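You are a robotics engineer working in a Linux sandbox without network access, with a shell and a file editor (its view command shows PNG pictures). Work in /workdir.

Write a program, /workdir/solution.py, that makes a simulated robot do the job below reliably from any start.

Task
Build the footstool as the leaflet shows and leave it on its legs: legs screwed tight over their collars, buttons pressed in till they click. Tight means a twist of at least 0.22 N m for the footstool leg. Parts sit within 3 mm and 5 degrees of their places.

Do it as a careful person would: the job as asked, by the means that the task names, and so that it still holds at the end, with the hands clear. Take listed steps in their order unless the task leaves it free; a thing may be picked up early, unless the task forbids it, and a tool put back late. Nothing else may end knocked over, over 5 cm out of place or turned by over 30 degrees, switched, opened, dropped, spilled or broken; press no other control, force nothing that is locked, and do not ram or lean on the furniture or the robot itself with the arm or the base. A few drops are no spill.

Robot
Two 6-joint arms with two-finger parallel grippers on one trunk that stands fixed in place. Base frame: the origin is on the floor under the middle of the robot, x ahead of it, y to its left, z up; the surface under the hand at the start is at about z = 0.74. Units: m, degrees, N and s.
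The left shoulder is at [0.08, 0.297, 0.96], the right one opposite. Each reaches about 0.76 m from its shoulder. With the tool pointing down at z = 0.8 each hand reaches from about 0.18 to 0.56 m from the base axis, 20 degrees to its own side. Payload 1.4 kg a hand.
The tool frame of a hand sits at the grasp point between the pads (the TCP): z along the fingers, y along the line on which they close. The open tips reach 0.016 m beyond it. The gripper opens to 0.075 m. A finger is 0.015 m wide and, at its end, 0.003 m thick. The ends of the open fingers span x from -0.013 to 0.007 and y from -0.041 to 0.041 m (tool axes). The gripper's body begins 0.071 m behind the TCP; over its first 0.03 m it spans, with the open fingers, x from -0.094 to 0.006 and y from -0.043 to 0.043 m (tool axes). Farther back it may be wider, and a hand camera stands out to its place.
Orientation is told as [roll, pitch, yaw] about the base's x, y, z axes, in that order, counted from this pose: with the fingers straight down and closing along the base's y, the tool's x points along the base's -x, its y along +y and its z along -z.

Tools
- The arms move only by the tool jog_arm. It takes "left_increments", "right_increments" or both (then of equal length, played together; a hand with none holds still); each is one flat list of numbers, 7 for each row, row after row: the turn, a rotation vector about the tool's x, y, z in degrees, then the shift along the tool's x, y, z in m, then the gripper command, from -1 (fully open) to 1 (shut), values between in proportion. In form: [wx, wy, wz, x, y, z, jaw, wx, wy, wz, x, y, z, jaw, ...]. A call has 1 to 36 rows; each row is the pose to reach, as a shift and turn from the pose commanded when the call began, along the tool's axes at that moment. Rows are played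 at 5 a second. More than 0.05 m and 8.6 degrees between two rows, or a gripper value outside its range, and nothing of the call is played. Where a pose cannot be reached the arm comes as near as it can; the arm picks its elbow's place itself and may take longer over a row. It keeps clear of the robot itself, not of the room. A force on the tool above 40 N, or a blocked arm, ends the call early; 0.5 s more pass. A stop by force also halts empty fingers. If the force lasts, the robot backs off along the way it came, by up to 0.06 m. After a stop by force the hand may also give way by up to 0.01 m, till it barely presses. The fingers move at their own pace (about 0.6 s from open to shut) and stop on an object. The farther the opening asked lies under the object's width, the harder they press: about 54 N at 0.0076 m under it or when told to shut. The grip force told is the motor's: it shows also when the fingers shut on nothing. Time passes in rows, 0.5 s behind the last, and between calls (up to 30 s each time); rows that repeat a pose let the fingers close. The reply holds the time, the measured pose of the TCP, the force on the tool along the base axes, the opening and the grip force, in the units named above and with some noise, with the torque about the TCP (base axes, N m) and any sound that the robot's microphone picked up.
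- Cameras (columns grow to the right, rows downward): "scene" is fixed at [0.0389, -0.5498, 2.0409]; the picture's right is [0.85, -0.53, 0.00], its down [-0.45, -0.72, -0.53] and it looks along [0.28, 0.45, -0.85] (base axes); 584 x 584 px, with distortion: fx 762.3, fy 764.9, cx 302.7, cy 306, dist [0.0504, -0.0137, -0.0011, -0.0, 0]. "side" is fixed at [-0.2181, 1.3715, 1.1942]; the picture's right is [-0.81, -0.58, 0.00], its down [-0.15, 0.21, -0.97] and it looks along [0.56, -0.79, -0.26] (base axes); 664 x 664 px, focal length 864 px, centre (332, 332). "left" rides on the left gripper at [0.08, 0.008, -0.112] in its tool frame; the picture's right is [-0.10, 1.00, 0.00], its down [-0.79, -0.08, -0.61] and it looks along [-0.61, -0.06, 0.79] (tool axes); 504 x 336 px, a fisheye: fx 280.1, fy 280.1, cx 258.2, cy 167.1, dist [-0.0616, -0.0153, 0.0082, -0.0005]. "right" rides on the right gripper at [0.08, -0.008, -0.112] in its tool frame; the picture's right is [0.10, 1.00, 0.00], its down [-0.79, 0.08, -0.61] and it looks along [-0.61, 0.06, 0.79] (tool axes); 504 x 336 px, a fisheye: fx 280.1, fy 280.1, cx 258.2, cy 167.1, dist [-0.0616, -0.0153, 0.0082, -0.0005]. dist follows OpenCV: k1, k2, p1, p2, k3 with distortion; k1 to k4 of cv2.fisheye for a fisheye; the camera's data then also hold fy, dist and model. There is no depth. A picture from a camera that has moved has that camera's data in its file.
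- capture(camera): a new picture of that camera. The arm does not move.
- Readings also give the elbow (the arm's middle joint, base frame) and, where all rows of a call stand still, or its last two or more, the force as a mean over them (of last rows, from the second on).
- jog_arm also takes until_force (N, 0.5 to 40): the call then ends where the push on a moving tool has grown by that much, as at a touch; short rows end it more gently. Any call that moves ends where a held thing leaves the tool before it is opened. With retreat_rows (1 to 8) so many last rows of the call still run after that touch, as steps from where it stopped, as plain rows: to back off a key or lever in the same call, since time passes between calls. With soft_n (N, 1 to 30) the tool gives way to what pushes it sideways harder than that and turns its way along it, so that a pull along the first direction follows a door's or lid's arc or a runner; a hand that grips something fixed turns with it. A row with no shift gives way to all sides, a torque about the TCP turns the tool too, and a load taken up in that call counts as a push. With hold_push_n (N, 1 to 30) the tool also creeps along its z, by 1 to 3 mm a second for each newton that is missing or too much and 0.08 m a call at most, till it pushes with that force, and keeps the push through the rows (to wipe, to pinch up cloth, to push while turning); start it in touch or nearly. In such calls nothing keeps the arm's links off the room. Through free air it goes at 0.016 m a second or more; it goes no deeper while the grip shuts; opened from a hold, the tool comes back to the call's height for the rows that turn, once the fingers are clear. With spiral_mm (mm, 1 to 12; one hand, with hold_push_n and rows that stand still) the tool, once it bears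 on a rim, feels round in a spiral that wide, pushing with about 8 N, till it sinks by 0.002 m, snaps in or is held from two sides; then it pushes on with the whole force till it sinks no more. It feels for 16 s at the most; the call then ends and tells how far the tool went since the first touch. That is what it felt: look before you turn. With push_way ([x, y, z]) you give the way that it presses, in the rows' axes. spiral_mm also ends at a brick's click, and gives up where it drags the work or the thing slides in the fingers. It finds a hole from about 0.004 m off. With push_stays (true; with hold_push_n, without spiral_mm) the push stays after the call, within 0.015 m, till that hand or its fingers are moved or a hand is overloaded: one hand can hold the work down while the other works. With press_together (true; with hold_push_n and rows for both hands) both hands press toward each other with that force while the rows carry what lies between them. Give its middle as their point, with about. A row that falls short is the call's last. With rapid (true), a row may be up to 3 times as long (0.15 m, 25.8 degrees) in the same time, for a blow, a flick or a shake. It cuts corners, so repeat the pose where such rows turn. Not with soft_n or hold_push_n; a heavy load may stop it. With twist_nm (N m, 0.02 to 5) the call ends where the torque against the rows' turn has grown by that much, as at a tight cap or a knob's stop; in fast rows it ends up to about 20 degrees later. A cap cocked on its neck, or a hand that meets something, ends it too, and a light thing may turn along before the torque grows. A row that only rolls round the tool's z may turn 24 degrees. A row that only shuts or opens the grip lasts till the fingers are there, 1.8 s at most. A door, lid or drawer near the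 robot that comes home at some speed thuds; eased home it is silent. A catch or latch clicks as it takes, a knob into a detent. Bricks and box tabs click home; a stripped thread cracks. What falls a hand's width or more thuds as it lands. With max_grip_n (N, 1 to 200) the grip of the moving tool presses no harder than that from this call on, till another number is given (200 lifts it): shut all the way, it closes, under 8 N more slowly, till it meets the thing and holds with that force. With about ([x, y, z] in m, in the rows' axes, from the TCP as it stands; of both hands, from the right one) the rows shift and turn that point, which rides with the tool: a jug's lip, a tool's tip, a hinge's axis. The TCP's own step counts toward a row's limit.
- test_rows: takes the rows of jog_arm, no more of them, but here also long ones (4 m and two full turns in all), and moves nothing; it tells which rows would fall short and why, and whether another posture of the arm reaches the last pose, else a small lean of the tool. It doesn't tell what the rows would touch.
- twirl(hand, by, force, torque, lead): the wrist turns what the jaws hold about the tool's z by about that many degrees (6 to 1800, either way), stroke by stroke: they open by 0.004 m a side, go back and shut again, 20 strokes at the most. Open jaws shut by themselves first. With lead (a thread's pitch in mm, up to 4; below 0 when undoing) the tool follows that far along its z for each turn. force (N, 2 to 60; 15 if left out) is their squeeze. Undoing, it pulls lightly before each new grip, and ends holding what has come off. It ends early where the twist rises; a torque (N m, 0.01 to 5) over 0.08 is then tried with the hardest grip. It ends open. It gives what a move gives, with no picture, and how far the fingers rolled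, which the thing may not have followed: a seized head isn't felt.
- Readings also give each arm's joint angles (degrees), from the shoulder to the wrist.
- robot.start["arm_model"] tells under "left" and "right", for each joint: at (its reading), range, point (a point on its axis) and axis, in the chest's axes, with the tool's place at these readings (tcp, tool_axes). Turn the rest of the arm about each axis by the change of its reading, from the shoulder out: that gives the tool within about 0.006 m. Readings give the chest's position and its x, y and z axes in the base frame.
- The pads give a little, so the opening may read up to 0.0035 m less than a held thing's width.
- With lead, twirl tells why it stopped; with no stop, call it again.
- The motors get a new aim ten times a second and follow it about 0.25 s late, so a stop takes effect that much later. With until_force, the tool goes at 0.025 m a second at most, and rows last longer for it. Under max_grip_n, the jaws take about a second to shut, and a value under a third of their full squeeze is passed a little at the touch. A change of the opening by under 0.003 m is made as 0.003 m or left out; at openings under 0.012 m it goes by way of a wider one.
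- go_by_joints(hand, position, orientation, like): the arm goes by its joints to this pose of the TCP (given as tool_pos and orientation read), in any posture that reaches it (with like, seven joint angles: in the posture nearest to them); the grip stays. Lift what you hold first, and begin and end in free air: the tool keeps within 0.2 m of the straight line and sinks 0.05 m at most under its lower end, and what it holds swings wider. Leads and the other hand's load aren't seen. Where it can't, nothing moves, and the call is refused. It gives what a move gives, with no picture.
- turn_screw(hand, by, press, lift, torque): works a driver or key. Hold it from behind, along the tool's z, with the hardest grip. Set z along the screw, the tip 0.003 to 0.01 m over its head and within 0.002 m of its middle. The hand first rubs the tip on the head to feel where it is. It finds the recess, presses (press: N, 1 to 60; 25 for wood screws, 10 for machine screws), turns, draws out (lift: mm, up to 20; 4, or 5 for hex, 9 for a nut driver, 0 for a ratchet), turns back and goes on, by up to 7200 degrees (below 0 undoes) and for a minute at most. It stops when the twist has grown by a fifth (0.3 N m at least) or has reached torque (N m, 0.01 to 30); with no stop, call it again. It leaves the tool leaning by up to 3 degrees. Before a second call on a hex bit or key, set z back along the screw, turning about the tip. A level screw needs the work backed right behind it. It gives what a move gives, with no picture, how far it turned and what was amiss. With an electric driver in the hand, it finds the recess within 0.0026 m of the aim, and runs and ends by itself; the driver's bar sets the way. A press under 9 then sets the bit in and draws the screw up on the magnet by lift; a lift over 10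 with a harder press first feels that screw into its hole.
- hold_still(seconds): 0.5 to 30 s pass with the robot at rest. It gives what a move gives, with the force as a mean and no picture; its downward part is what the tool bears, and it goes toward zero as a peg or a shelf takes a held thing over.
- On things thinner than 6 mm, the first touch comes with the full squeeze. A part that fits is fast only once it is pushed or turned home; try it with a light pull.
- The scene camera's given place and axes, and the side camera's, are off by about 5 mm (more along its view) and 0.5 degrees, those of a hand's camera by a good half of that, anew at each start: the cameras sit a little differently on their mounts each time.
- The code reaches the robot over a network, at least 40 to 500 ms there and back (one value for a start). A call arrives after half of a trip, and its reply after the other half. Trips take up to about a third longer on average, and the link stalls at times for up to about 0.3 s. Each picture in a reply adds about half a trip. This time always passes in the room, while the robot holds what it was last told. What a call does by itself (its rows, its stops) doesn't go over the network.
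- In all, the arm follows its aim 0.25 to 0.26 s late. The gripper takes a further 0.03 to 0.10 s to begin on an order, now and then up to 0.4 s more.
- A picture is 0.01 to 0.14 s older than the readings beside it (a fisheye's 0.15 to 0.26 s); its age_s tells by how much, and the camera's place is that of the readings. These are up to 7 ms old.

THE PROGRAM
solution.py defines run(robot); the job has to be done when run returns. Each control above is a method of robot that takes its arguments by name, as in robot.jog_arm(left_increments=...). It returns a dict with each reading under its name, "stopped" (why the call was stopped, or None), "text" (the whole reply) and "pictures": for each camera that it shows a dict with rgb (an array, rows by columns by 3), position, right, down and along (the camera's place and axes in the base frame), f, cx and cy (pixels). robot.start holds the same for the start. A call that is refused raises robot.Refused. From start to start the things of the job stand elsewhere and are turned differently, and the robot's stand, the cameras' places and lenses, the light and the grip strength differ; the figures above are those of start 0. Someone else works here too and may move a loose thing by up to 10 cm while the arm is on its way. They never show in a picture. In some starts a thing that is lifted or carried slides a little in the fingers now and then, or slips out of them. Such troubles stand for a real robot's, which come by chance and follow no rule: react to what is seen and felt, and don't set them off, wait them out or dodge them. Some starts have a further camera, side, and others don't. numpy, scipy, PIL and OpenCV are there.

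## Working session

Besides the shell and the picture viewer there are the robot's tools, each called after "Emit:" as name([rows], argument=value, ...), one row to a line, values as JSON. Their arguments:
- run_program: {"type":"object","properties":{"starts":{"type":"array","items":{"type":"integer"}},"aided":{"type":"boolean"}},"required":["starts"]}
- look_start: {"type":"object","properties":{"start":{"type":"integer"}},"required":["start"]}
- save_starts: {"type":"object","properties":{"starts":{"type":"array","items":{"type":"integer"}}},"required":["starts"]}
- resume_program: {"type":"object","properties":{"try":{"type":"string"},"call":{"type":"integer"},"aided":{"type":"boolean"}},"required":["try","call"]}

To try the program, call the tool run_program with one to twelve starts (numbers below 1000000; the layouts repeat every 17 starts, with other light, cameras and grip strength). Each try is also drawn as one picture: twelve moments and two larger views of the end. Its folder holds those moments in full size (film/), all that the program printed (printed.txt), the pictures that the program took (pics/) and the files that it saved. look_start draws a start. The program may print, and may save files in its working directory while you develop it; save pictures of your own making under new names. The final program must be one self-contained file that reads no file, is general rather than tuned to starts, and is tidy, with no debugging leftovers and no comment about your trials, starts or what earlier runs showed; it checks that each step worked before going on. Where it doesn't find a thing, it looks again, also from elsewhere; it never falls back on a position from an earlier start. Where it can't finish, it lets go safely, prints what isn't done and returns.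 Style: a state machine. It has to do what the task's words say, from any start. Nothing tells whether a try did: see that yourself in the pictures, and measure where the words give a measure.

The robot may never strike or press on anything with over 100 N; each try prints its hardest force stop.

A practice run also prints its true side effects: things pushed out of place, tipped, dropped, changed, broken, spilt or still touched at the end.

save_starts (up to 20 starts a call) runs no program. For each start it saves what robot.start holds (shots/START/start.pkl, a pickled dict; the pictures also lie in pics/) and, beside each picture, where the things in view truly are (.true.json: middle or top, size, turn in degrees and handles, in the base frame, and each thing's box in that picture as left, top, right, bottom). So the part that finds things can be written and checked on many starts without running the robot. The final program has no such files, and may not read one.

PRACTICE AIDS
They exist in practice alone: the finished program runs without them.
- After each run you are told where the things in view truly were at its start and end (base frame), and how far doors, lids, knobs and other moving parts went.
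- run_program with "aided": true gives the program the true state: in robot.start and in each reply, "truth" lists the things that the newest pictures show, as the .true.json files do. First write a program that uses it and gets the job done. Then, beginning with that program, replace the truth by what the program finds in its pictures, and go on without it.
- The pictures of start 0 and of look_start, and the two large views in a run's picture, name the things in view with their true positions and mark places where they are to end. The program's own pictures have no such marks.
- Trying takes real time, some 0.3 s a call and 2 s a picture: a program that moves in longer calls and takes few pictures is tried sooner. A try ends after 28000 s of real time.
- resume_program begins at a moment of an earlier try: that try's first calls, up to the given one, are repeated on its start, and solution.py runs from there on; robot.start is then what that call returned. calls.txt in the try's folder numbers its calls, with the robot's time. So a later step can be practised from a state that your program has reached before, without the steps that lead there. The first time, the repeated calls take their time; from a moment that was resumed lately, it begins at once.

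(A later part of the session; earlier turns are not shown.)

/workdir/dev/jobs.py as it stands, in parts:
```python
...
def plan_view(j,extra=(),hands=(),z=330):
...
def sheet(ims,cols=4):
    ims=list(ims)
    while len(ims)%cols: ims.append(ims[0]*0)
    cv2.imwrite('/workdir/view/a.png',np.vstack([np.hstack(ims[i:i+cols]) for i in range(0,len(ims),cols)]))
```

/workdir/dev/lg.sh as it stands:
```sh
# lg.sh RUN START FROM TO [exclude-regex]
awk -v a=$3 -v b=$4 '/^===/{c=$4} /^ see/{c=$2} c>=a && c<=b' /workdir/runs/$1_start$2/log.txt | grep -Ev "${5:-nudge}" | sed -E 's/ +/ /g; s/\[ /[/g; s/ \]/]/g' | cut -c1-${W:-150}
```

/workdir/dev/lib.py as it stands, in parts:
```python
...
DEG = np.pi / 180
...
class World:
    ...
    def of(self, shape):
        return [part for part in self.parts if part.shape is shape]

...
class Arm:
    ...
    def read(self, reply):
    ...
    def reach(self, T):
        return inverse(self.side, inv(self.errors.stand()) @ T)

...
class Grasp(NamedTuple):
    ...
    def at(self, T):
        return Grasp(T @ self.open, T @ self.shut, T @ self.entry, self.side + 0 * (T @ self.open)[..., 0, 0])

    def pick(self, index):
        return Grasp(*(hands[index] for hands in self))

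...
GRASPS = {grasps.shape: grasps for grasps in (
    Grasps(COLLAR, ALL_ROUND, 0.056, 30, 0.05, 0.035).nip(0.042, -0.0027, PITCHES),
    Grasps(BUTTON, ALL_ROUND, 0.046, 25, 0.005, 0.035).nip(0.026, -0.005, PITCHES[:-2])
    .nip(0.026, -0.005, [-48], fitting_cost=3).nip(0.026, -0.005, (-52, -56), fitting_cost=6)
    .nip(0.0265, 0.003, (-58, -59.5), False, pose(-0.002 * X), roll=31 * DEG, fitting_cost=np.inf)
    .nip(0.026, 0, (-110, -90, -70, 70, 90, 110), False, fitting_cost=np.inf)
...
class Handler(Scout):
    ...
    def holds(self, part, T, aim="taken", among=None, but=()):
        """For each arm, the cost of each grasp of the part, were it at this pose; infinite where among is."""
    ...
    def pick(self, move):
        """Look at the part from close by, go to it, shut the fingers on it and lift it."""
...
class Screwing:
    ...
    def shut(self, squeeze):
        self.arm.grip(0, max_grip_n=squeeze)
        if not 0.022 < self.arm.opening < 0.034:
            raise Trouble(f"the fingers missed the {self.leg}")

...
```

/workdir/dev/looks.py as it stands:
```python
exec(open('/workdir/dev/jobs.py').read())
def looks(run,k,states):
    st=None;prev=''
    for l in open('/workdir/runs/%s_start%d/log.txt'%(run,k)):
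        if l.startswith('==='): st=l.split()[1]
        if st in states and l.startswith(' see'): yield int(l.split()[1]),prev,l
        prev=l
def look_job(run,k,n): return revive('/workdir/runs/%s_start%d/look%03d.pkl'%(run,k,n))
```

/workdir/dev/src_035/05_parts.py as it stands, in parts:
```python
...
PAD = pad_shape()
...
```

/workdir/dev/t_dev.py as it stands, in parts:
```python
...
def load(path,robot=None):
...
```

```bash
cd /workdir/dev; bash lg.sh 035 76 1100 1830 'see |eased|nudge|feel|lifted|seen ' | cut -c1-175 | grep -v "^in hand\|^lowered\|^grasp miss" | head -120
```

```text
tighten 0.05 [0.02 0.03 0.06 0.12 0.13 0.21 0.25 0.33] leg height 1.0
STOP ['time: 2021.2', "left joints allow a turn about the tool's z of: [230.0, -10.0]", 'stops so far: 1', 'stopped in row 3 (left hand): the torque g
stroke 1401 twist -0.18 [-0.2 0.56 -1.92] [1.08 -0.14 -1.39] [-1.3 0.3 0.3] 0.027
tighten 0.0 [0.44 0.52 0.59] leg height 1.0
frame moved [-1.86 3.27 -0.06 -0.01 0.03 -1.15]
=== legs call 1130 t 2042 cpu 166
=== turn_over call 1131 t 2043 cpu 166
shift stool at [0.436, 0.162, 0.752] left cost 3.2 pitch 170 [0.49 0.16 0.84] 105
grip 0.0399 59.3
HEARD thud
put down [8. -2.46 1.66 -0.34 -1.63 -0.] [-1.2 -0.1 -6.4]
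let down 10 [11.54 0.9 -1.51 -1.85 5.83 -0.69] [0.4 -0.4 1.8]
=== turn_over call 1162 t 2101 cpu 169
lost sight of the button at [0.561, 0.245, 0.754]
 find button tilt 176 [367.37 166.74 744.02] match 0.84
shift stool at [0.496, 0.159, 0.841] left cost 27.7 pitch 90 [0.54 0.16 0.89] 75
grip 0.0163 59.3
turn_over: the fingers missed the stool at [0.495, 0.159, 0.841]
=== turn_over call 1186 t 2157 cpu 178
shift stool at [0.495, 0.159, 0.841] left cost 28.6 pitch 90 [0.54 0.11 0.89] 68
grip 0.0163 59.1
turn_over: the fingers missed the stool at [0.494, 0.158, 0.841]
=== turn_over call 1203 t 2187 cpu 185
shift stool at [0.494, 0.158, 0.841] left cost 30.0 pitch 90 [0.49 0.09 0.89] 60
grip 0.0163 59.0
turn_over: the fingers missed the stool at [0.494, 0.157, 0.841]
=== turn_over call 1222 t 2221 cpu 192
shift stool at [0.494, 0.157, 0.841] left cost 3.3 pitch 90 [0.46 0.09 0.84] 172
grip 0.0249 59.2
put down [-2.01 0.68 1.36 -0.02 -0.03 -0.06] [0.1 -1.1 -7.]
let down 14 [-1.25 -0.64 0.74 -0.62 0.08 -0.05] [-3.2 2.5 -2.7]
=== turn_over call 1257 t 2292 cpu 202
shift stool at [0.462, 0.091, 0.841] left cost 23.1 pitch 20 [0.54 0.14 0.89] 120
grip 0.04 58.5
put down [-3.44 -1.17 0.53 -0.07 0.24 -0.44] [0.3 -0.7 -6.]
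let down 14 [0.29 -0.75 -0.17 -0.12 0.02 0.08] [-5.6 3.3 -0.3]
=== turn_over call 1289 t 2361 cpu 212
shift stool at [0.532, 0.137, 0.891] left cost 67.3 pitch 28 [0.54 0.14 0.89] 75
grip 0.0399 59.0
put down [3.86 0.89 1.59 -0.36 -0.76 -0.05] [-0.2 -0.7 -3.6]
let down 14 [1.27 -3.03 -0.4 -0.39 0.06 -0.21] [-2.3 0.6 4.8]
=== turn_over call 1321 t 2420 cpu 222
rest 37.705889468172266 [2.58 0.58 0.54 34.01]
=== slats call 1322 t 2429 cpu 230
fetch slat at [0.458, 0.451, 0.802] left cost 0.6 pitch 28 False
grip 0.0387 58.8
=== slats call 1350 t 2469 cpu 231
fetch slat at [0.463, 0.526, 0.8] left cost 0.6 pitch 28 False
grip 0.0389 58.7
=== slats call 1380 t 2510 cpu 232
=== pad call 1381 t 2511 cpu 232
shift pad at [0.51, 0.451, 0.772] left cost 34.2 pitch 71 [0.66 0.47 0.77] 120
grip 0.046 59.0
slid 0.7894736842105263 0.7894736842105263 [-43.39 9.83 -5.03 2.76 14. -1.46] 0.0451
pad: as it sits in the hand, the pad at [0.488, 0.504, 0.82] cannot be brought to [0.66 0.47 0.77]
=== pad call 1399 t 2542 cpu 234
slid 0.7052631578947368 0.7052631578947368 [-43.81 8.6 -5.01 2.03 13.48 -0.02] 0.0451
put down [2.42 5.5 5.36 -1.19 -7.1 3.43] [-1.7 -0.3 1.2]
let down 6 [-7.49 13.05 22.08 -10.86 1.04 1.33] [-2.5 -1.2 2.4]
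shift pad at [0.479, 0.443, 0.772] left cost 35.2 pitch 71 [0.66 0.47 0.77] 120
grip 0.0457 59.3
STOP ['time: 2602.7', "left joints allow a turn about the tool's z of: [20.0, -210.0]", 'stops so far: 2', 'stopped in row 30 (left hand): the arm was
pad: the left arm was stopped: stopped in row 30 (left hand): the arm was blocked; the commanded pose is now the measured one
=== pad call 1437 t 2604 cpu 237
STOP ['time: 2607.6', "left joints allow a turn about the tool's z of: [20.0, -210.0]", 'stops so far: 3', 'stopped in row 4 (left hand): the arm was 
put down [3.07 3.39 6.62 -1.18 -5. 4.37] [-0.6 -0.3 1.8]
let down 5 [-4.84 13.22 23.95 -12.17 0.77 0.88] [-2.1 0.1 1.7]
shift pad at [0.482, 0.441, 0.772] left cost 41.4 pitch 74 [0.73 0.5 0.77] 120
grip 0.0456 58.9
slid 0.7321428571428571 1 [-3.89 5.69 -1.67 1.73 -0.46 -5.75] 0.0454
STOP ['time: 2675.0', "left joints allow a turn about the tool's z of: [20.0, -210.0]", 'stops so far: 4', 'stopped in row 30 (left hand): the arm was
pad: the left arm was stopped: stopped in row 30 (left hand): the arm was blocked; the commanded pose is now the measured one
=== pad call 1480 t 2676 cpu 240
STOP ['time: 2679.9', "left joints allow a turn about the tool's z of: [20.0, -210.0]", 'stops so far: 5', 'stopped in row 4 (left hand): the arm was 
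put down [-23.92 13.65 2.99 -2.29 -0.69 11.72] [-1.8 -0.9 1.2]
let down 4 [-7.92 12.23 18.45 -13.81 -1.11 0.58] [-1.2 0.8 1.8]
shift pad at [0.459, 0.447, 0.772] left cost 51.6 pitch 69 [0.54 0.52 0.77] 23
grip 0.0466 58.8
pad: as it sits in the hand, the pad at [0.456, 0.41, 0.809] cannot be brought to [0.54 0.52 0.77]
=== pad call 1525 t 2753 cpu 242
put down [-4.37 -6.21 2.21 -0.75 0.51 -0.14] [-0.3 -3.6 -2.3]
let down 6 [9.8 7.37 15.31 12.17 3.73 2.7] [1.4 -1.4 -0.9]
shift pad at [0.455, 0.461, 0.772] left cost 53.0 pitch 69 [0.54 0.52 0.77] 23
grip 0.0457 59.3
slid 0.7410714285714286 0.7410714285714286 [-37.22 13.3 -7.54 4.86 13.98 3.] 0.0449
put down [1.07 -4.52 8.1 3.29 2.81 0.82] [-0.6 1.8 -1.7]
let down 1 [2.92 -13.97 18.81 18.54 14.5 1.23] [-1.2 -0.3 0.1]
=== pad call 1580 t 2833 cpu 245
shift pad at [0.534, 0.518, 0.772] left cost 54.2 pitch 74 [0.54 0.52 0.77] 23
grip 0.0456 58.5
slid 0.7794117647058824 0.7794117647058824 [-2.84 -6.09 -2.95 -1.38 -2.65 8.16] 0.0456
put down [2.11 2.56 2.08 1.95 -1.88 -0.41] [-1. -2.9 -2.8]
let down 8 [2.88 0.24 6.23 7.58 4.58 1.45] [-2.5 -2.5 1.2]
=== pad call 1616 t 2886 cpu 247
shift pad at [0.536, 0.538, 0.772] left cost 53.0 pitch 67 [0.54 0.52 0.77] 23
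grip 0.0479 57.9
put down [-6.57 -12.77 -1.54 -3.59 1.51 -0.48] [-2. -0.2 -2.3]
let down 9 [5.8 6.05 8.54 -0.77 7.47 0.79] [-0.7 -0.4 1.5]
=== pad call 1651 t 2939 cpu 248
shift pad at [0.519, 0.519, 0.772] left cost 53.6 pitch 74 [0.54 0.52 0.77] 23
grip 0.0449 59.5
put down [-1.63 -3.65 -0.17 -0.54 0.48 -0.64] [-2.1 -3.9 -1.8]
let down 9 [2.15 -3.7 5.68 6.5 3.9 0.69] [-1.6 -1.2 3.]
=== pad call 1687 t 2992 cpu 250
shift pad at [0.522, 0.525, 0.772] left cost 52.7 pitch 74 [0.54 0.52 0.77] 23
grip 0.0447 59.3
slid 0.6565656565656566 0.6565656565656566 [-3.09 -1.28 -6.4 -0.64 -1.03 2.82] 0.0445
slid 0.6 0.6 [-3.76 16.7 -2.39 8.19 -1.21 2.02] 0.0442
put down [4.83 5.41 1.68 2.76 0.01 2.31] [-1.7 -2.3 -1.2]
let down 4 [6.01 -5.78 9.48 11.57 7.32 1.64] [-1.7 -1.3 0.2]
lost sight of the pad at [0.541, 0.527, 0.772]
pad: the pad at [0.541, 0.527, 0.772] is not where it should be
=== pad call 1723 t 3043 cpu 253
 find pad tilt 0 [555.83 525.08 772.46] match 0.87
shift pad at [0.556, 0.525, 0.772] left cost 45.3 pitch 67 [0.54 0.52 0.77] 23
grip 0.0465 58.4
pad: as it sits in the hand, the pad at [0.576, 0.518, 0.814] cannot be brought to [0.54 0.52 0.77]
=== pad call 1752 t 3087 cpu 255
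recover: as it sits in the hand, the pad at [0.576, 0.516, 0.836] cannot be brought to [0.55 0.52 0.77]
recover: as it sits in the hand, the pad at [0.574, 0.514, 0.854] cannot be brought to [0.55 0.52 0.77]
```

```bash
cd /workdir/dev; cat src/70_turn.py src/75_pad.py
```

```text
# ---------------------------------------------------------------- moving the frame and turning it over

ON_ITS_SIDE = 86.1 * DEG


def stretch(T, points, side="left"):
    """How far an arm has to reach for these points of a part, for each pose of it."""
    places = points @ np.swapaxes(T[..., :3, :3], -1, -2) + T[..., None, :3, 3]
    return norm((places - ROOT[side])[..., :2])


class Siting:
    """Finds where to set the frame or the stool down next, and how to hold it on the way."""

    def __init__(self, handler, part):
        self.handler, self.world, self.part = handler, handler.world, part
        self.grasps = GRASPS[part.shape]
        self.start, self.pad_holds = handler.holds(part, part.pose), None
        self.top_only, self.edge_only, self.bottom_only = (
            dict.fromkeys(handler.arms, np.where(GRASPS[STOOL].all.back[:, :1] @ side > 0.5, 0, np.inf))
            for side in (Z, Y, -Z))

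    def stands(self, roll, start=None):
        """Free poses on the table with this roll, and a cost for how crowded and hard to reach each is."""
        cells, steps = CHART[::4, ::4], 4 * CELL * np.arange(-22, 23)
        taken = np.float64(self.world.table.distance(cells) > 0)
        for shape, T in self.world.bodies(self.part, *self.world.family(self.part)) + self.world.fixtures:
            under = prism(carry(T, shape.corners), 0, 2).distance(cells) < 6 * MM
            taken += under * max(1, 40 / (1 + under.sum()))
        poses, costs = [], []
        for R in rz(np.arange(0, 360 if roll % np.pi else 180, 7.5) * DEG) @ rx(roll):
            corners = self.part.shape.corners @ R.T
            apart = prism(corners, -1, 1).distance(grid(steps, steps, [0])).reshape(len(steps), -1)
            cost = cv2.filter2D(taken, -1, 100.0 * (apart < 0.012) + 0.01 * ramp(apart, 0.06, 0.015))[::2, ::2]
            poses.append(pose(cells[::2, ::2][cost < 3] - corners[:, 2].min() * Z, R))
            costs.append(cost[cost < 3])
        poses, costs = np.vstack(poses), np.concatenate(costs)
        costs += self.reach_costs(poses, self.grasps, start or self.start, "put")
        return poses[np.isfinite(costs)], costs[np.isfinite(costs)]

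    def grasp_costs(self, arm, poses, grasps, rows, aim):
        """What each way to hold a part costs at each of these poses of one roll, by the joints' limits alone."""
        costs = np.full((len(rows), len(poses)), np.inf)
        for row, turn in np.ndindex(grasps.all.open.shape[:2]):
            grasp = grasps.all.pick((row, turn))
            if len(poses) and np.isfinite(rows[row]) and (poses[0] @ grasp.open)[2, 3] > poses[0, 2, 3] - 0.04:
                stages = ([poses @ (inv(poses[0]) @ T) for T in hands] for hands in grasps.stages(grasp, poses[0], aim))
                costs[row] = np.minimum(costs[row], grasps.strain(arm, grasp, *stages))
        return costs + (rows + grasps.costs / 2)[:, None]

    def reach_costs(self, poses, grasps, start, aim):
        """For each of these poses, what the best grasp costs there and at the start."""
        return np.min([self.grasp_costs(arm, poses, grasps, costs.min(1), aim) for arm, costs in start.items()], (0, 1))

    def eventual_holds(self):
        """For each arm, what each way to hold the part costs, if need be after setting it down elsewhere."""
        poses, costs = self.stands(0.0)
        some, detour = np.argsort(costs)[:3000:6], np.full(len(self.grasps.costs), 7.0)
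        later = {arm: self.grasp_costs(arm, poses[some], self.grasps, detour, "taken") + costs[some] for arm in self.start}
        return {arm: np.hstack([self.start[arm], later[arm]]).min(1, keepdims=True) for arm in self.start}

    def choose(self, poses, costs, outlook, count):
        """Weigh so many unlike poses, the likeliest first. Gives the best move for which there is a way."""
        moves = []
        for _ in range(4 * count):
            if len(moves) < count and np.isfinite(costs).any():
                T = poses[costs.argmin()]
                move = self.handler.link(self.part, self.start, self.handler.holds(self.part, T, "put", self.start))
                if np.isfinite(move.cost):
                    move = move._replace(cost=move.cost + costs.min() / 2 + outlook(T), stop=T)
                moves += [move] * bool(np.isfinite(move.cost))
                costs[norm((poses - T) @ [0.2, 0, 0, 1]) + norm((poses - T) @ [-0.2, 0, 0, 1]) < 0.06] = np.inf
        self.moves = moves  # DEV
        return next(filter(self.has_way, sorted(moves, key=lambda move: move.cost)[:8]), Move(np.inf))

    def has_way(self, move):
        grasps, space = self.grasps, Space(self.world, move.arm, [self.part], alone=True)
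        space.load = carry(inv(move.grasp.shut), self.part.shape.skin)
        space.burden = grasps.weight, carry(inv(move.grasp.shut), grasps.centre)
        turned = move.grasp.at(grasps.turns)
        last = turned.pick(grasps.cramped(space, turned, move.stop, "put").argmin())
        ends = grasps.stages(move.grasp, self.part.pose, "taken")[1][1], grasps.stages(last, move.stop, "put")[1][1]
        try:
            space.route(*move.arm.reach(np.array(ends)), move.width)
        except Trouble:
            return False
        return True

    def for_screwing(self):
        """A move of the bare frame to where its bolts and, later, a rail are within easy reach, if that is worth it."""
        def strain(poses):
            out = stretch(poses, BOLTS)
            later = np.max([self.reach_costs(poses @ pose(R=rz(by)), GRASPS[STOOL], self.bottom_only, "taken")
                            for by in both(8 * DEG)], 0)
            return np.sum(1.5 * ramp(out, 0.44, 0.6) + 2 * ramp(out, 0.3, 0.2), -1) + np.minimum(later, 8)

        poses, costs = self.stands(np.pi)
        move = self.choose(poses, costs + strain(poses), lambda T: strain(T[None])[0], 5)
        gain = move.cost < np.inf and strain(self.part.pose[None]) - strain(move.stop[None])
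        return move if gain > 0.65 else None

    def on_its_side(self):
        """A move that lays the stool on its side, so that a hand gets at the edge of its upper rail."""
        def by_the_edge(T):
            return 2 * least(self.handler.holds(self.part, T, among=self.edge_only))

        poses, costs = self.stands(ON_ITS_SIDE)
        move = self.choose(poses, costs + self.reach_costs(poses, self.grasps, self.edge_only, "taken"), by_the_edge, 40)
        return move if np.isfinite(move.cost) else None

    def turned_about(self):
        """A move that leaves the stool legs up, but so that a hand can take it on to its side from there."""
        def onward(T):
            return least(self.handler.holds(self.part, T, among=useful))

        sides, costs = self.stands(ON_ITS_SIDE, self.bottom_only)
        costs += self.reach_costs(sides, self.grasps, self.edge_only, "taken")
        useful = {arm: (self.grasp_costs(arm, sides, self.grasps, rows.min(1), "put") + costs).min(1, keepdims=True, initial=np.inf)
                  for arm, rows in self.bottom_only.items()}
        poses, costs = self.stands(np.pi)
        later = [self.reach_costs(poses @ pose(R=rz(by)), self.grasps, useful, "taken") for by in both(5 * DEG)]
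        costs[norm((poses - self.part.pose) @ [0.2, 0, 0, 1]) < 0.025] = np.inf
        move = self.choose(poses, costs + np.max(later, 0), onward, 8)
        return move if np.isfinite(move.cost) else None

    def on_its_legs(self, pad, anyhow=False):
        """A move that stands the stool where the rest of the job is easiest, if that is worth it or asked for anyhow."""
        def outlook(T):
            return min(self.rest_of_job(T), np.inf if upright else 12 + least(self.handler.holds(self.part, T, among=self.top_only)))

        upright = lean(self.part.pose) < 3 * DEG
        self.pad_holds = Siting(self.handler, pad).eventual_holds()
        as_it_is = self.rest_of_job(self.part.pose) if upright and not anyhow else np.inf
        if as_it_is < 7:
            return None
        poses, costs = self.stands(0.0)
        padding = self.reach_costs(poses @ shifted(SEATS[PAD][0], 0.024 * Z), GRASPS[PAD], self.pad_holds, "fitted")
        costs[anyhow & (np.abs(poses[:, :3, 0] @ self.part.pose[:3, 0]) > 0.98)] = np.inf
        move = self.choose(poses, costs + self.buttoning(poses) + np.minimum(padding, 20), outlook, 40)
        return move if move.cost < np.inf and (not upright or self.rest_of_job(move.stop) + 3 < as_it_is) else None

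    def for_fitting(self, goal):
        """A move of the pad to where a hand can take it on to its seat, if that is better than going there directly."""
        def onward(T):
            return handler.link(self.part, handler.holds(self.part, T, among=end), end).cost

        handler = self.handler
        end = handler.fits(self.part, goal)
        direct = handler.link(self.part, self.start, end).cost
        if direct < 18:
            return None
        poses, costs = self.stands(0.0)
        move = self.choose(poses, costs + self.reach_costs(poses, self.grasps, end, "taken"), onward, 12)
        return move if move.cost < direct else None

    def buttoning(self, T):
        """A cost for poses of the stool with far-off button holes, or with buttons close by its legs."""
        out = np.minimum(stretch(T, PAD.holes), stretch(T, PAD.holes, "right") + 0.03)
        buttons = np.array([button.pose[:, 3] for button in self.world.of(BUTTON)]).reshape(-1, 4)
        beside = (np.abs(inv(T) @ buttons.T)[..., :2, :] - [[0.15], [0.11]]).max(-2)
        return (np.sum(0.6 * ramp(out, 0.46, 0.6) + 12 * ramp(out, 0.56, 0.64) + ramp(out, 0.27, 0.2), -1)
                + np.sum(3 * ramp(beside, 0.1, 0.02) ** 2, -1))

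    def rest_of_job(self, T):
        """What it costs to fit the remaining parts with the stool at this pose."""
        handler, total = self.handler, self.buttoning(T)
        now, self.part.local = self.part.local, T
        self.detail = [total]  # DEV
        for slat in [slat for slat in self.world.of(SLAT) if slat.bearer is None]:
            start = handler.holds(slat, slat.pose)
            total += np.mean([min(handler.link(slat, start, end).cost, min(least(start), 8) + min(least(end), 30) + RELAY_COST)
                              for end in (handler.fits(slat, T @ seat) for seat in SEATS[SLAT])])
            self.detail.append(total)  # DEV
        for pad in self.world.of(PAD):
            end = handler.fits(pad, T @ SEATS[PAD][0])
            directly = handler.link(pad, handler.holds(pad, pad.pose, among=end), end).cost
            total += min(directly, max(least({arm: self.pad_holds[arm] + end[arm] for arm in end}) + 2, 16), 50)
            self.detail.append(total)  # DEV
        self.part.local = now
        return total


# ---------------------------------------------------------------- fitting the pad

def is_seated(pad, stool):
    """Whether the pad lies flat on the frame, as it does only with all its dowels in their holes."""
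    off = pad.place - (stool.pose @ SEATS[PAD][0])[:3, 3]
    return off[2] < 2.5 * MM and norm(off) < 0.015 and lean(pad.pose) < 2.5 * DEG


class Padding:
    """Sets the held pad's dowels into the frame's holes, the one farthest from the hand first."""

    TILT = 2.3 * DEG

    def __init__(self, handler, arm, stool):
        self.handler, self.world, self.arm, self.pad, self.stool = handler, handler.world, arm, arm.held, stool
        lifted = handler.best_turn(arm, shifted(stool.pose @ SEATS[PAD][0], 0.024 * Z))
        self.seat = inv(stool.pose) @ shifted(lifted, -0.024 * Z)
        tips = DOWELS + PAD.foot
        self.onlooker, self.dowel = None, tips[(tips @ arm.move.grasp.back).argmin()]

    @property
    def back(self):
        return self.arm.move.grasp.at(self.stool.pose @ self.seat).back

    def over_seat(self, height, tilt=TILT):
        """The hand's pose with the pad's far dowel this high over its seat, and the near side raised by a tilt."""
        T = shifted(self.stool.pose @ self.seat, height * Z)
        tip = carry(T, self.dowel)
        return pose(tip, rot(tilt * cross(self.back, Z))) @ shifted(T, -tip) @ inv(self.pad.local)

    def is_down(self, within):
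        off = gap(self.stool.pose @ self.seat, self.pad.pose)
        print("pad", off / U6, self.arm.force, true_gap(self))  # DEV
        return off[2] < within and norm(off[:2]) < 4 * MM or is_seated(self.pad, self.stool)

    def watch(self):
        """The hand that holds the pad sees it only edge on; the other hand's camera has the last word."""
        if self.arm.held:
            self.handler.check_hold(self.arm, self.stool)
            self.is_down(0)  # DEV
            self.world.doubt(self.pad, SLID * [3, 0.5, 3, 0.2, 1.5, 0.2])
        return self.onlooker and self.handler.look(self.onlooker, self.pad, self.stool)

    def hover(self):
        arm = self.arm
        for height in (0.022, 0.016):
            self.watch()
            self.is_down(0)  # DEV
            arm.settle(self.over_seat(height), MM, carry(self.pad.local, self.dowel), partly=True)

    def rub(self, width):
        """Bear on the far dowel and zigzag across its hole; once it is in, the pad turns about it."""
        arm, start, weight = self.arm, self.over_seat(2 * MM), GRASPS[PAD].weight
        arm.glide(start, 0.003, burden=0.75 * weight, free=False, partly=True)
        self.handler.rub(arm, start, unit(start[:3, 2] * [1, 1, 0]), width, lambda: self.is_down(7.5 * MM))
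        arm.glide(self.over_seat(0.0, 0.5 * DEG), 0.003, burden=0.3 * weight, free=False, partly=True)
        self.world.doubt(self.stool, 2 * NUDGED)
        self.world.doubt(self.pad, 0.5 * SLID)

    def let_go(self):
        """Open the hand so that its lower finger stays where it is, and draw that out from under the pad."""
        arm, pad = self.arm, self.pad
        arm.held = None
        self.world.put(pad, None, self.stool.pose @ self.seat, 6 * SEATED)
        arm.glide(shifted(arm.pose, 6 * MM * Z), 0.003, jaw=arm.opening + 0.012, burden=np.zeros(3), free=False, partly=True)
        arm.glide(shifted(arm.pose, 0.034 * self.back), 0.004, free=False, partly=True)
        arm.settle(shifted(pad.pose @ arm.move.grasp.entry, -2 * MM * Z), 8 * MM, partly=True)
        self.handler.rise(arm, 0.04)
        self.world.doubt(self.stool, 2 * NUDGED)
        if not (self.watch() and is_seated(pad, self.stool)):
            self.handler.inspect(pad, 0.15)
        self.is_down(0)  # DEV

    def run(self):
        arm = self.arm
        self.handler.travel(arm, self.over_seat(0.045))
        with suppress(Trouble):
            other, T = self.handler.vantage(self.stool.place + 0.03 * Z, 0.2, slant=50 * DEG)
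            self.handler.travel(other, T, OPEN)
            self.onlooker = other
        for width in (4 * MM, 6 * MM, 5 * MM, 8 * MM):
            self.hover()
            self.rub(width)
            self.watch()
            if self.is_down(5.5 * MM):
                self.let_go()
                break
            arm.glide(self.over_seat(0.02), 0.004, burden=GRASPS[PAD].weight, partly=True)
        if arm.held or not is_seated(self.pad, self.stool):
            raise Trouble(f"the dowels of the {self.pad} do not go in")
```

```bash
cd /workdir/dev; for d in ../runs/03[0145]_*; do k=${d##*start}; echo "$((k%17)) $(basename $d): $(grep -E "^(shift|fetch) pad|^rest|^pad:" $d/log.txt | awk '/^rest/{printf "R%.0f ",$2} /^shift/{printf "S%s ",$9} /^fetch/{printf "F%s ",$9} /^pad:/{printf "! "}' | cut -c1-150) $(grep -c '=== buttons' $d/log.txt)"; done | sort -n
```

```text
0 030_start17:  0
0 031_start34: R11 F7.2  10
0 035_start68: R8 F4.4  14
1 030_start18: R9 F7.8  16
1 034_start35: R15  0
1 035_start69: R14 F15.5 ! F12.7  16
2 030_start19: R9 F3.6 ! F4.3 ! ! ! ! ! ! ! !  0
2 031_start36:  0
2 034_start53: R9 F3.6  17
3 031_start20: R8 F4.1  12
3 035_start71: R8 F4.6  16
4 030_start21: R9 F5.2  21
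4 034_start38: R9 F4.4  11
4 035_start72: R11 F6.2  15
5 030_start22: R18 F9.2 ! F17.1 ! F9.9 ! ! ! ! ! ! !  0
5 031_start39: R24 F22.0 ! S22.2 F3.5  21
5 034_start56: R23 S19.4 F8.3  10
5 035_start73: R23 S20.2 ! S22.4 F9.4  14
6 030_start23: R16 F14.9 ! F17.4 ! F12.7 ! F19.4 ! F13.1 ! F14.8 ! F18.0 ! F16.9 ! F19.3 !  0
6 031_start40: R19 F13.3  19
6 034_start57:  0
6 035_start74: R51 S34.4 ! F14.6  14
7 030_start24: R9 F6.5  9
7 034_start41: R7 F4.9  8
8 030_start25:  0
8 031_start42: R23 F16.2 ! F23.8 ! ! ! ! ! ! ! !  0
8 034_start59:  0
8 035_start76: R38 S34.2 ! S35.2 ! S41.4 ! S51.6 ! S53.0 S54.2 S53.0 S53.6 S52.7 ! S45.3 ! S68.3 ! S73.3 ! S76.1 ! S85.3 ! S88.8 ! S91.7 ! S97.6 !  0
9 030_start26: R13 F11.8 ! F13.5 ! F14.7 ! F13.3  14
9 031_start43: R9 F8.3  17
9 035_start77: R14 F12.4 ! F18.5  16
10 030_start27: R17 F11.8  14
10 034_start44: R21 F14.7 ! F13.3  11
10 035_start78: R17 F13.3  12
11 031_start28:  0
11 034_start45: R8 F5.9 ! F7.6  8
12 030_start29:  0
12 031_start46: R10 F7.7  22
12 034_start63: R15 F11.4  13
13 031_start30: R17 F13.7 ! S26.8 ! F13.2 ! S11.8 F2.7 ! F4.4  19
13 034_start47: R19 F17.3  9
13 035_start81: R39  0
14 030_start31: R13 F8.3 ! F11.9  15
14 034_start48: R13 F4.6  5
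15 031_start32:  0
15 035_start83: R9 F5.6  24
16 031_start33: R7 F4.5  14
16 035_start84: R8 F4.4  16
```

```bash
cd /workdir/dev; cat > tmp.py <<'E'
exec(open('/workdir/dev/looks.py').read())
P=builtins.print
ims=[]
for n in (1131,1381):
    job,state=load(glob.glob('/workdir/runs/035_start76/state_%d_*'%n)[0]); w=job.world
    pad=w.of(PAD)[0]; g=GRASPS[PAD]; h=job.holds(pad,pad.pose); arm=job.arms[1]; c=h[arm]
    hands=[]
    for i in np.argsort(c.ravel())[:12]:
        r,t=np.unravel_index(i,c.shape)
        if np.isfinite(c[r,t]):
            G=g.all.pick((r,t)).at(pad.pose); hands.append((G.shut,(0,0,255)))
            if n==1131: P('%.1f own %.1f'%(c[r,t],g.costs[r]),G.shut[:3,3],'z',G.shut[:3,2],'x',G.shut[:3,0],'y',G.shut[2,1].round(1),arm.reach(G.shut)/DEG)
    P(np.isfinite(c).sum(), c.shape)
    ims.append(plan_view(job,hands=hands,z=480))
sheet(ims,2)
E
python tmp.py; grep -n "def pad_shape" -A14 src/05_parts.py; grep -n "^DOWELS\|^SEATS" -A3 src/05_parts.py
```

```text
9.1 own 5.1 [0.37 0.52 0.77] z [-0.94  0.34 -0.  ] x [ 0.34  0.94 -0.  ] y -1.0 [  67.09   71.79   31.24 -181.66  -86.91   79.28]
14.3 own 4.9 [0.37 0.51 0.77] z [-1. -0. -0.] x [-0.  1. -0.] y -1.0 [  67.21   76.51   43.2  -207.67  -67.08   88.52]
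15.0 own 4.9 [0.37 0.51 0.77] z [-0.99  0.17 -0.  ] x [ 0.17  0.99 -0.  ] y -1.0 [  67.66   74.58   37.02 -198.3   -77.53   87.31]
15.1 own 4.1 [0.37 0.45 0.77] z [-0.99  0.17 -0.  ] x [ 0.17  0.99 -0.  ] y -1.0 [  62.6    78.18   47.17 -212.98  -72.47   88.27]
16.2 own 1.9 [0.37 0.51 0.77] z [-1. -0. -0.] x [-0.  1. -0.] y -1.0 [  67.21   76.51   43.2  -207.67  -67.08   88.52]
17.4 own 6.0 [0.37 0.46 0.77] z [-0.94  0.34 -0.  ] x [ 0.34  0.94 -0.  ] y -1.0 [  62.48   75.13   41.62 -202.17  -82.34   86.11]
22.4 own 6.9 [0.37 0.4  0.77] z [-0.94  0.34 -0.  ] x [ 0.34  0.94 -0.  ] y -1.0 [  55.84   80.18   50.28 -218.    -75.71   88.25]
7 (256, 2)
9 (256, 2)
184:def pad_shape():
185-    """The cover bulges over the level of the holes; its top edges and its corners are well rounded."""
186-    x, y = both(0.1497), both(0.1101)
187-    top, bottom, corners = (block_edges(x, y, [-0.0221, 0.0266], rounding * MM, 0.005) for rounding in (11.3, 1.6, 12.9))
188-    bottom = bottom[np.min(np.abs(bottom[:, :2]) - [x[1], y[1]], 1) < -0.012]
189-    edges = [rows[rows[:, 5] + rows[:, 8] == facing] for rows, facing in ((top, 1), (bottom, -1), (corners, 0))]
190-    solids = [block(x, y, both(PAD_HALF))] + [cone(-PAD_HALF - DOWEL_LENGTH, 0, 0.004, 0.004, at) for at in DOWELS]
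191-    return Shape("pad", "yellow", solids, edges + [edges[2] - np.pad(0.012 * Z, (0, 7))],
192-                 grid(np.linspace(-0.0952, 0.0952, 4), both(0.04), [PAD_HALF]))
193-
194-
195-def slab(name, colour, x, y, z, rounding):
196-    return Shape(name, colour, [block(both(x), both(y), both(z))], [block_edges(both(x), both(y), both(z), rounding)])
197-
198-
163:DOWELS = np.array([[0.12, 0, 0], [-0.12, 0, 0], [0, 0.08, 0], [0, -0.08, 0]])
164-NOTCH_X, NOTCH_HALF, NOTCH_END, NOTCH_FLOOR = 0.05, 0.0205, 0.0805, 0.0005
165-
166-
--
212:SEATS = {COLLAR: pose(BOLTS - 0.004 * Z, rx(np.pi)),
213-         LEG: pose(BOLTS - 0.073 * Z, rx(np.pi)),
214-         SLAT: pose(grid(both(NOTCH_X), [0], [NOTCH_FLOOR + 0.0055])),
215-         PAD: pose([(FRAME_HALF + PAD_HALF) * Z]),
```

View /workdir/view/a.png

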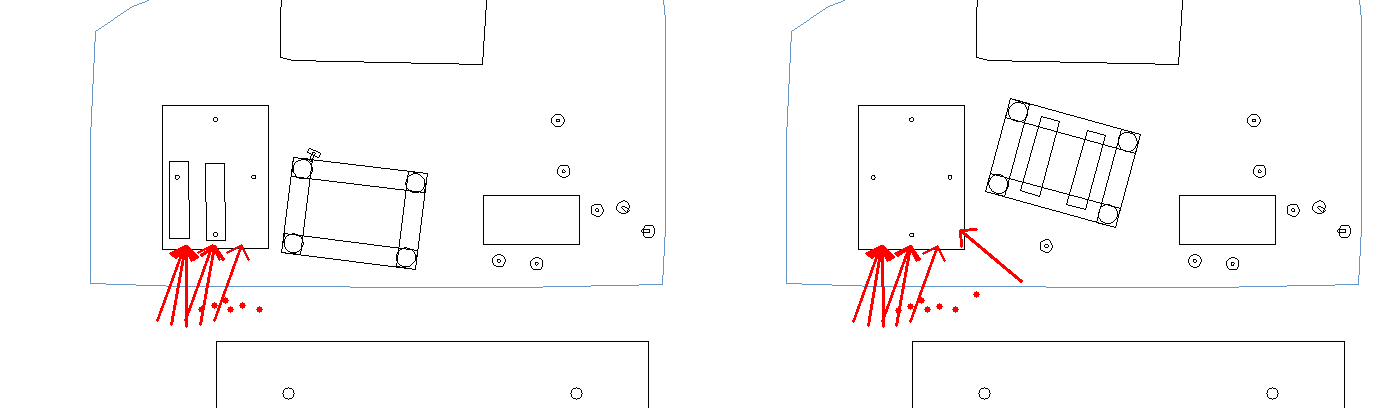

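```bash
cd /workdir/dev; sed -n 1,140p src/00_head.py; cat fake.py; cat sum2.sh
```

```text
"""Builds the buttoned footstool: collars, legs, turn over, slats, pad, buttons.

Poses are 4 x 4 matrices in the base frame. A hand's frame sits at the grasp point
and equals the base's axes when the fingers point down: x away from its camera,
y along the line on which the fingers close, z toward the wrist.
"""
import os
from contextlib import suppress
from itertools import islice
from typing import NamedTuple

os.environ.setdefault("OMP_NUM_THREADS", "1")
os.environ.setdefault("OPENBLAS_NUM_THREADS", "1")

import cv2
import numpy as np
from scipy.sparse.csgraph import dijkstra
from scipy.spatial.distance import cdist
from scipy.spatial.transform import Rotation

cv2.setNumThreads(1)

DEG = np.pi / 180
MM = 1e-3
TABLE = 0.74
OPEN = 0.075
X, Y, Z = np.eye(3)


class Trouble(Exception):
    """A step did not work out; the job looks again and goes on from what it sees."""


# ---------------------------------------------------------------- geometry

def turn(axis, angle):
    """Rotation matrices about the x, y or z axis (0, 1, 2) for one angle or many."""
    c, s = np.cos(angle), np.sin(angle)
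    i, j = (axis + 1) % 3, (axis + 2) % 3
    R = np.zeros(np.shape(angle) + (3, 3))
    R[..., axis, axis] = 1
    R[..., i, i] = R[..., j, j] = c
    R[..., j, i], R[..., i, j] = s, -s
    return R


def rx(angle):
    return turn(0, angle)


def ry(angle):
    return turn(1, angle)


def rz(angle):
    return turn(2, angle)


def rot(vector):
    return cv2.Rodrigues(np.array(vector, float))[0]


def rotvec(R):
    return Rotation.from_matrix(R).as_rotvec()


def norm(v):
    return np.sqrt(np.sum(np.square(v), -1))


def unit(v):
    return v / (norm(v)[..., None] + 1e-12)


def cross(a, b):
    a, b = np.asarray(a), np.asarray(b)
    return a[..., [1, 2, 0]] * b[..., [2, 0, 1]] - a[..., [2, 0, 1]] * b[..., [1, 2, 0]]


def wrap(angle, period=2 * np.pi):
    return (angle + period / 2) % period - period / 2


def pose(p=(0, 0, 0), R=np.eye(3)):
    T = np.zeros(np.broadcast_shapes(np.shape(p)[:-1], np.shape(R)[:-2]) + (4, 4))
    T[..., :3, :3], T[..., :3, 3], T[..., 3, 3] = R, p, 1
    return T


def inv(T):
    return np.linalg.inv(T)


def carry(T, points):
    """Points of a frame, seen from outside it."""
    return np.asarray(points, float) @ T[:3, :3].T + T[:3, 3]


def shifted(T, by):
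    return pose(T[..., :3, 3] + by, T[..., :3, :3])


def moved(T, twist):
    """The pose shifted by twist[:3] and turned about its own origin by twist[3:]."""
    return pose(T[:3, 3] + twist[:3], rot(twist[3:]) @ T[:3, :3])


def gap(A, B):
    """The twist that takes pose A to pose B."""
    return np.r_[B[:3, 3] - A[:3, 3], rotvec(B[:3, :3] @ A[:3, :3].T)]


def lever(arm):
    """Matrix that refers a twist to a point that lies this far from its own."""
    A = np.eye(6)
    A[:3, 3:] = cross(np.eye(3), arm).T
    return A


def heading(T):
    return np.arctan2(T[1, 0], T[0, 0])


def lean(T):
    return np.arccos(np.clip(T[..., 2, 2], -1, 1))


# ---------------------------------------------------------------- the arms as drawn

SIDE = {"left": 1.0, "right": -1.0}
ROOT = {name: np.array([0.06, 0.3 * sign, 0.96]) for name, sign in SIDE.items()}
LINKS = np.array([[0.02, 0, 0], [0, 0, 0.264], [0.245, 0, 0.06], [0, 0, -0.074],
                  [0, 0, 0], [-0.044, 0, -0.1663]])
JOINT_AXES = (2, 1, 1, 1, 0, 2)
JOINT_LOW = np.array([-140, -80, -66, -172, -83, -113]) * DEG
JOINT_HIGH = np.array([140, 113, 78, -5, 83, 113]) * DEG
TOOL_AXES = np.array([-1.0, 1.0, -1.0])


def chain(side, q):
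# kinematic dry run of the whole job
exec(open('/workdir/dev/jobs.py').read())
import types
OUT=[]
def print(*a,**k):
    if str(a[0]).split()[0] not in ('grip','grasp','nudge','feel','in','lowered','released','put','stroke','tighten','frame','lifted','seen','pad','bearing','rubbed','press','let'): OUT.append(' '.join(map(str,a)))
def checkpoint(job,state):
    if state!=CFG.get('st'): OUT.append('== %s cpu %.0f t %.0f'%(state,time.process_time()-CFG['c0'],CFG['t']))
    if state!=CFG.get('st') and state in ('turn_over','slats','pad','buttons'):
        v=job.__dict__.pop('view',None); dump(job,'/workdir/dev/jobs/%d_%s.pkl'%(CFG['k'],state)); job.view=v
    CFG['st']=state
    CFG['n']=CFG.get('n',0)*(state==CFG.get('s0'))+1; CFG['s0']=state
    if state==CFG['until'] or CFG['n']>(5 if state=='turn_over' else 22): raise Halt
def follow(s,postures,rest=2,jaw=None,burden=None,free=True,**o):
    if burden is not None: s.burden=burden
    for _ in range(3): s.q=s.q+postures[-1]-s.posture
    if jaw is not None: s.opening=s.jaw=np.ravel(jaw)[-1]
    s.reply['stopped']=None; CFG['t']+=.2*(len(postures)+rest)+.8
def grip(s,o,**k): s.jaw=o; s.opening=o or CFG['w']; CFG['t']+=1.8
Arm.follow,Arm.grip=follow,grip; Arm.clicked=lambda s:True
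def look(s,arm,*w): s.view=types.SimpleNamespace(seen=dict.fromkeys(s.world.parts,1),missed=set()); CFG['t']+=.5; return True
Scout.look=look
_pick=Handler.pick
def pick(s,m):
    CFG['w']=m.width
    if m.stop is not None: CFG['ex'].append((m.part.shape,m.stop,(0,0,255) if abs(m.stop[2,2])<.5 else (0,160,0) if m.stop[2,2]>0 else (255,0,255)))
    if m.part.shape is PAD: CFG['h'].append((m.part.pose@m.grasp.open,(255,0,0))); CFG['ex'].append((PAD,m.part.pose,(255,0,0)))
    _pick(s,m)
Handler.pick=pick
def stroke(s): s.sweep(s.first); s.sweep(s.last); CFG['t']+=9.5*1500*DEG/(s.first-s.last); s.leg.fast=True
Screwing.stroke=stroke
def dry(k,until=None,prep=None,begin='clear_bench'):
    CFG['k']=k; j=job_of(k) if begin=='clear_bench' else load('/workdir/dev/jobs/%d_%s.pkl'%(k,begin)); OUT.clear(); CFG.update(until=until,c0=time.process_time(),t=0,ex=[],h=[],st=None)
    for a in j.arms: a.robot=types.SimpleNamespace(Refused=FloatingPointError); a.reply={a.side+'_grip_force':0}
    if prep: prep(j)
    j0=job_of(k) if begin=='clear_bench' else load('/workdir/dev/jobs/%d_%s.pkl'%(k,begin))
    try: j.run(begin)
    except Halt: pass
    CFG['until']=None; checkpoint(j,'end')
    return j,plan_view(j0,CFG['ex'],CFG['h'],z=260)
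if __name__=='__main__':
    from multiprocessing import Pool
    def one(k):
        try: im=dry(k,os.environ.get('UNTIL'),None,os.environ.get('BEGIN','clear_bench'))[1]
        except Exception: OUT.append(traceback.format_exc()); im=plan_view(job_of(k),z=260)
        open('/tmp/dry%d.txt'%k,'w').write('\n'.join(OUT)+'\n'); return im
    ks=[int(a) for a in sys.argv[1:]] or range(17)
    with __import__('multiprocessing').get_context('fork').Pool(2) as p: sheet(p.map(one,ks,1),5)
for k in ${@:-$(seq 0 16)}; do echo "--- $k buttons: $(grep '^fetch button' /tmp/dry$k.txt | awk '{printf "%s%.0f%s ",substr($7,1,1),$9,($12=="False"?"":"*")}') $(tail -1 /tmp/dry$k.txt)";  grep -v '^==\|^screw\|^fetch button\|^fetch collar\|^fetch leg\|shift button\|shift slat\|shift frame' /tmp/dry$k.txt | sed 's/ at .[^]]*]//;s/shift stool//;s/fetch //;s/ False//;s/cost //'| cut -c1-90 | uniq | head -9 | tr '\n' ';'; echo; done
```

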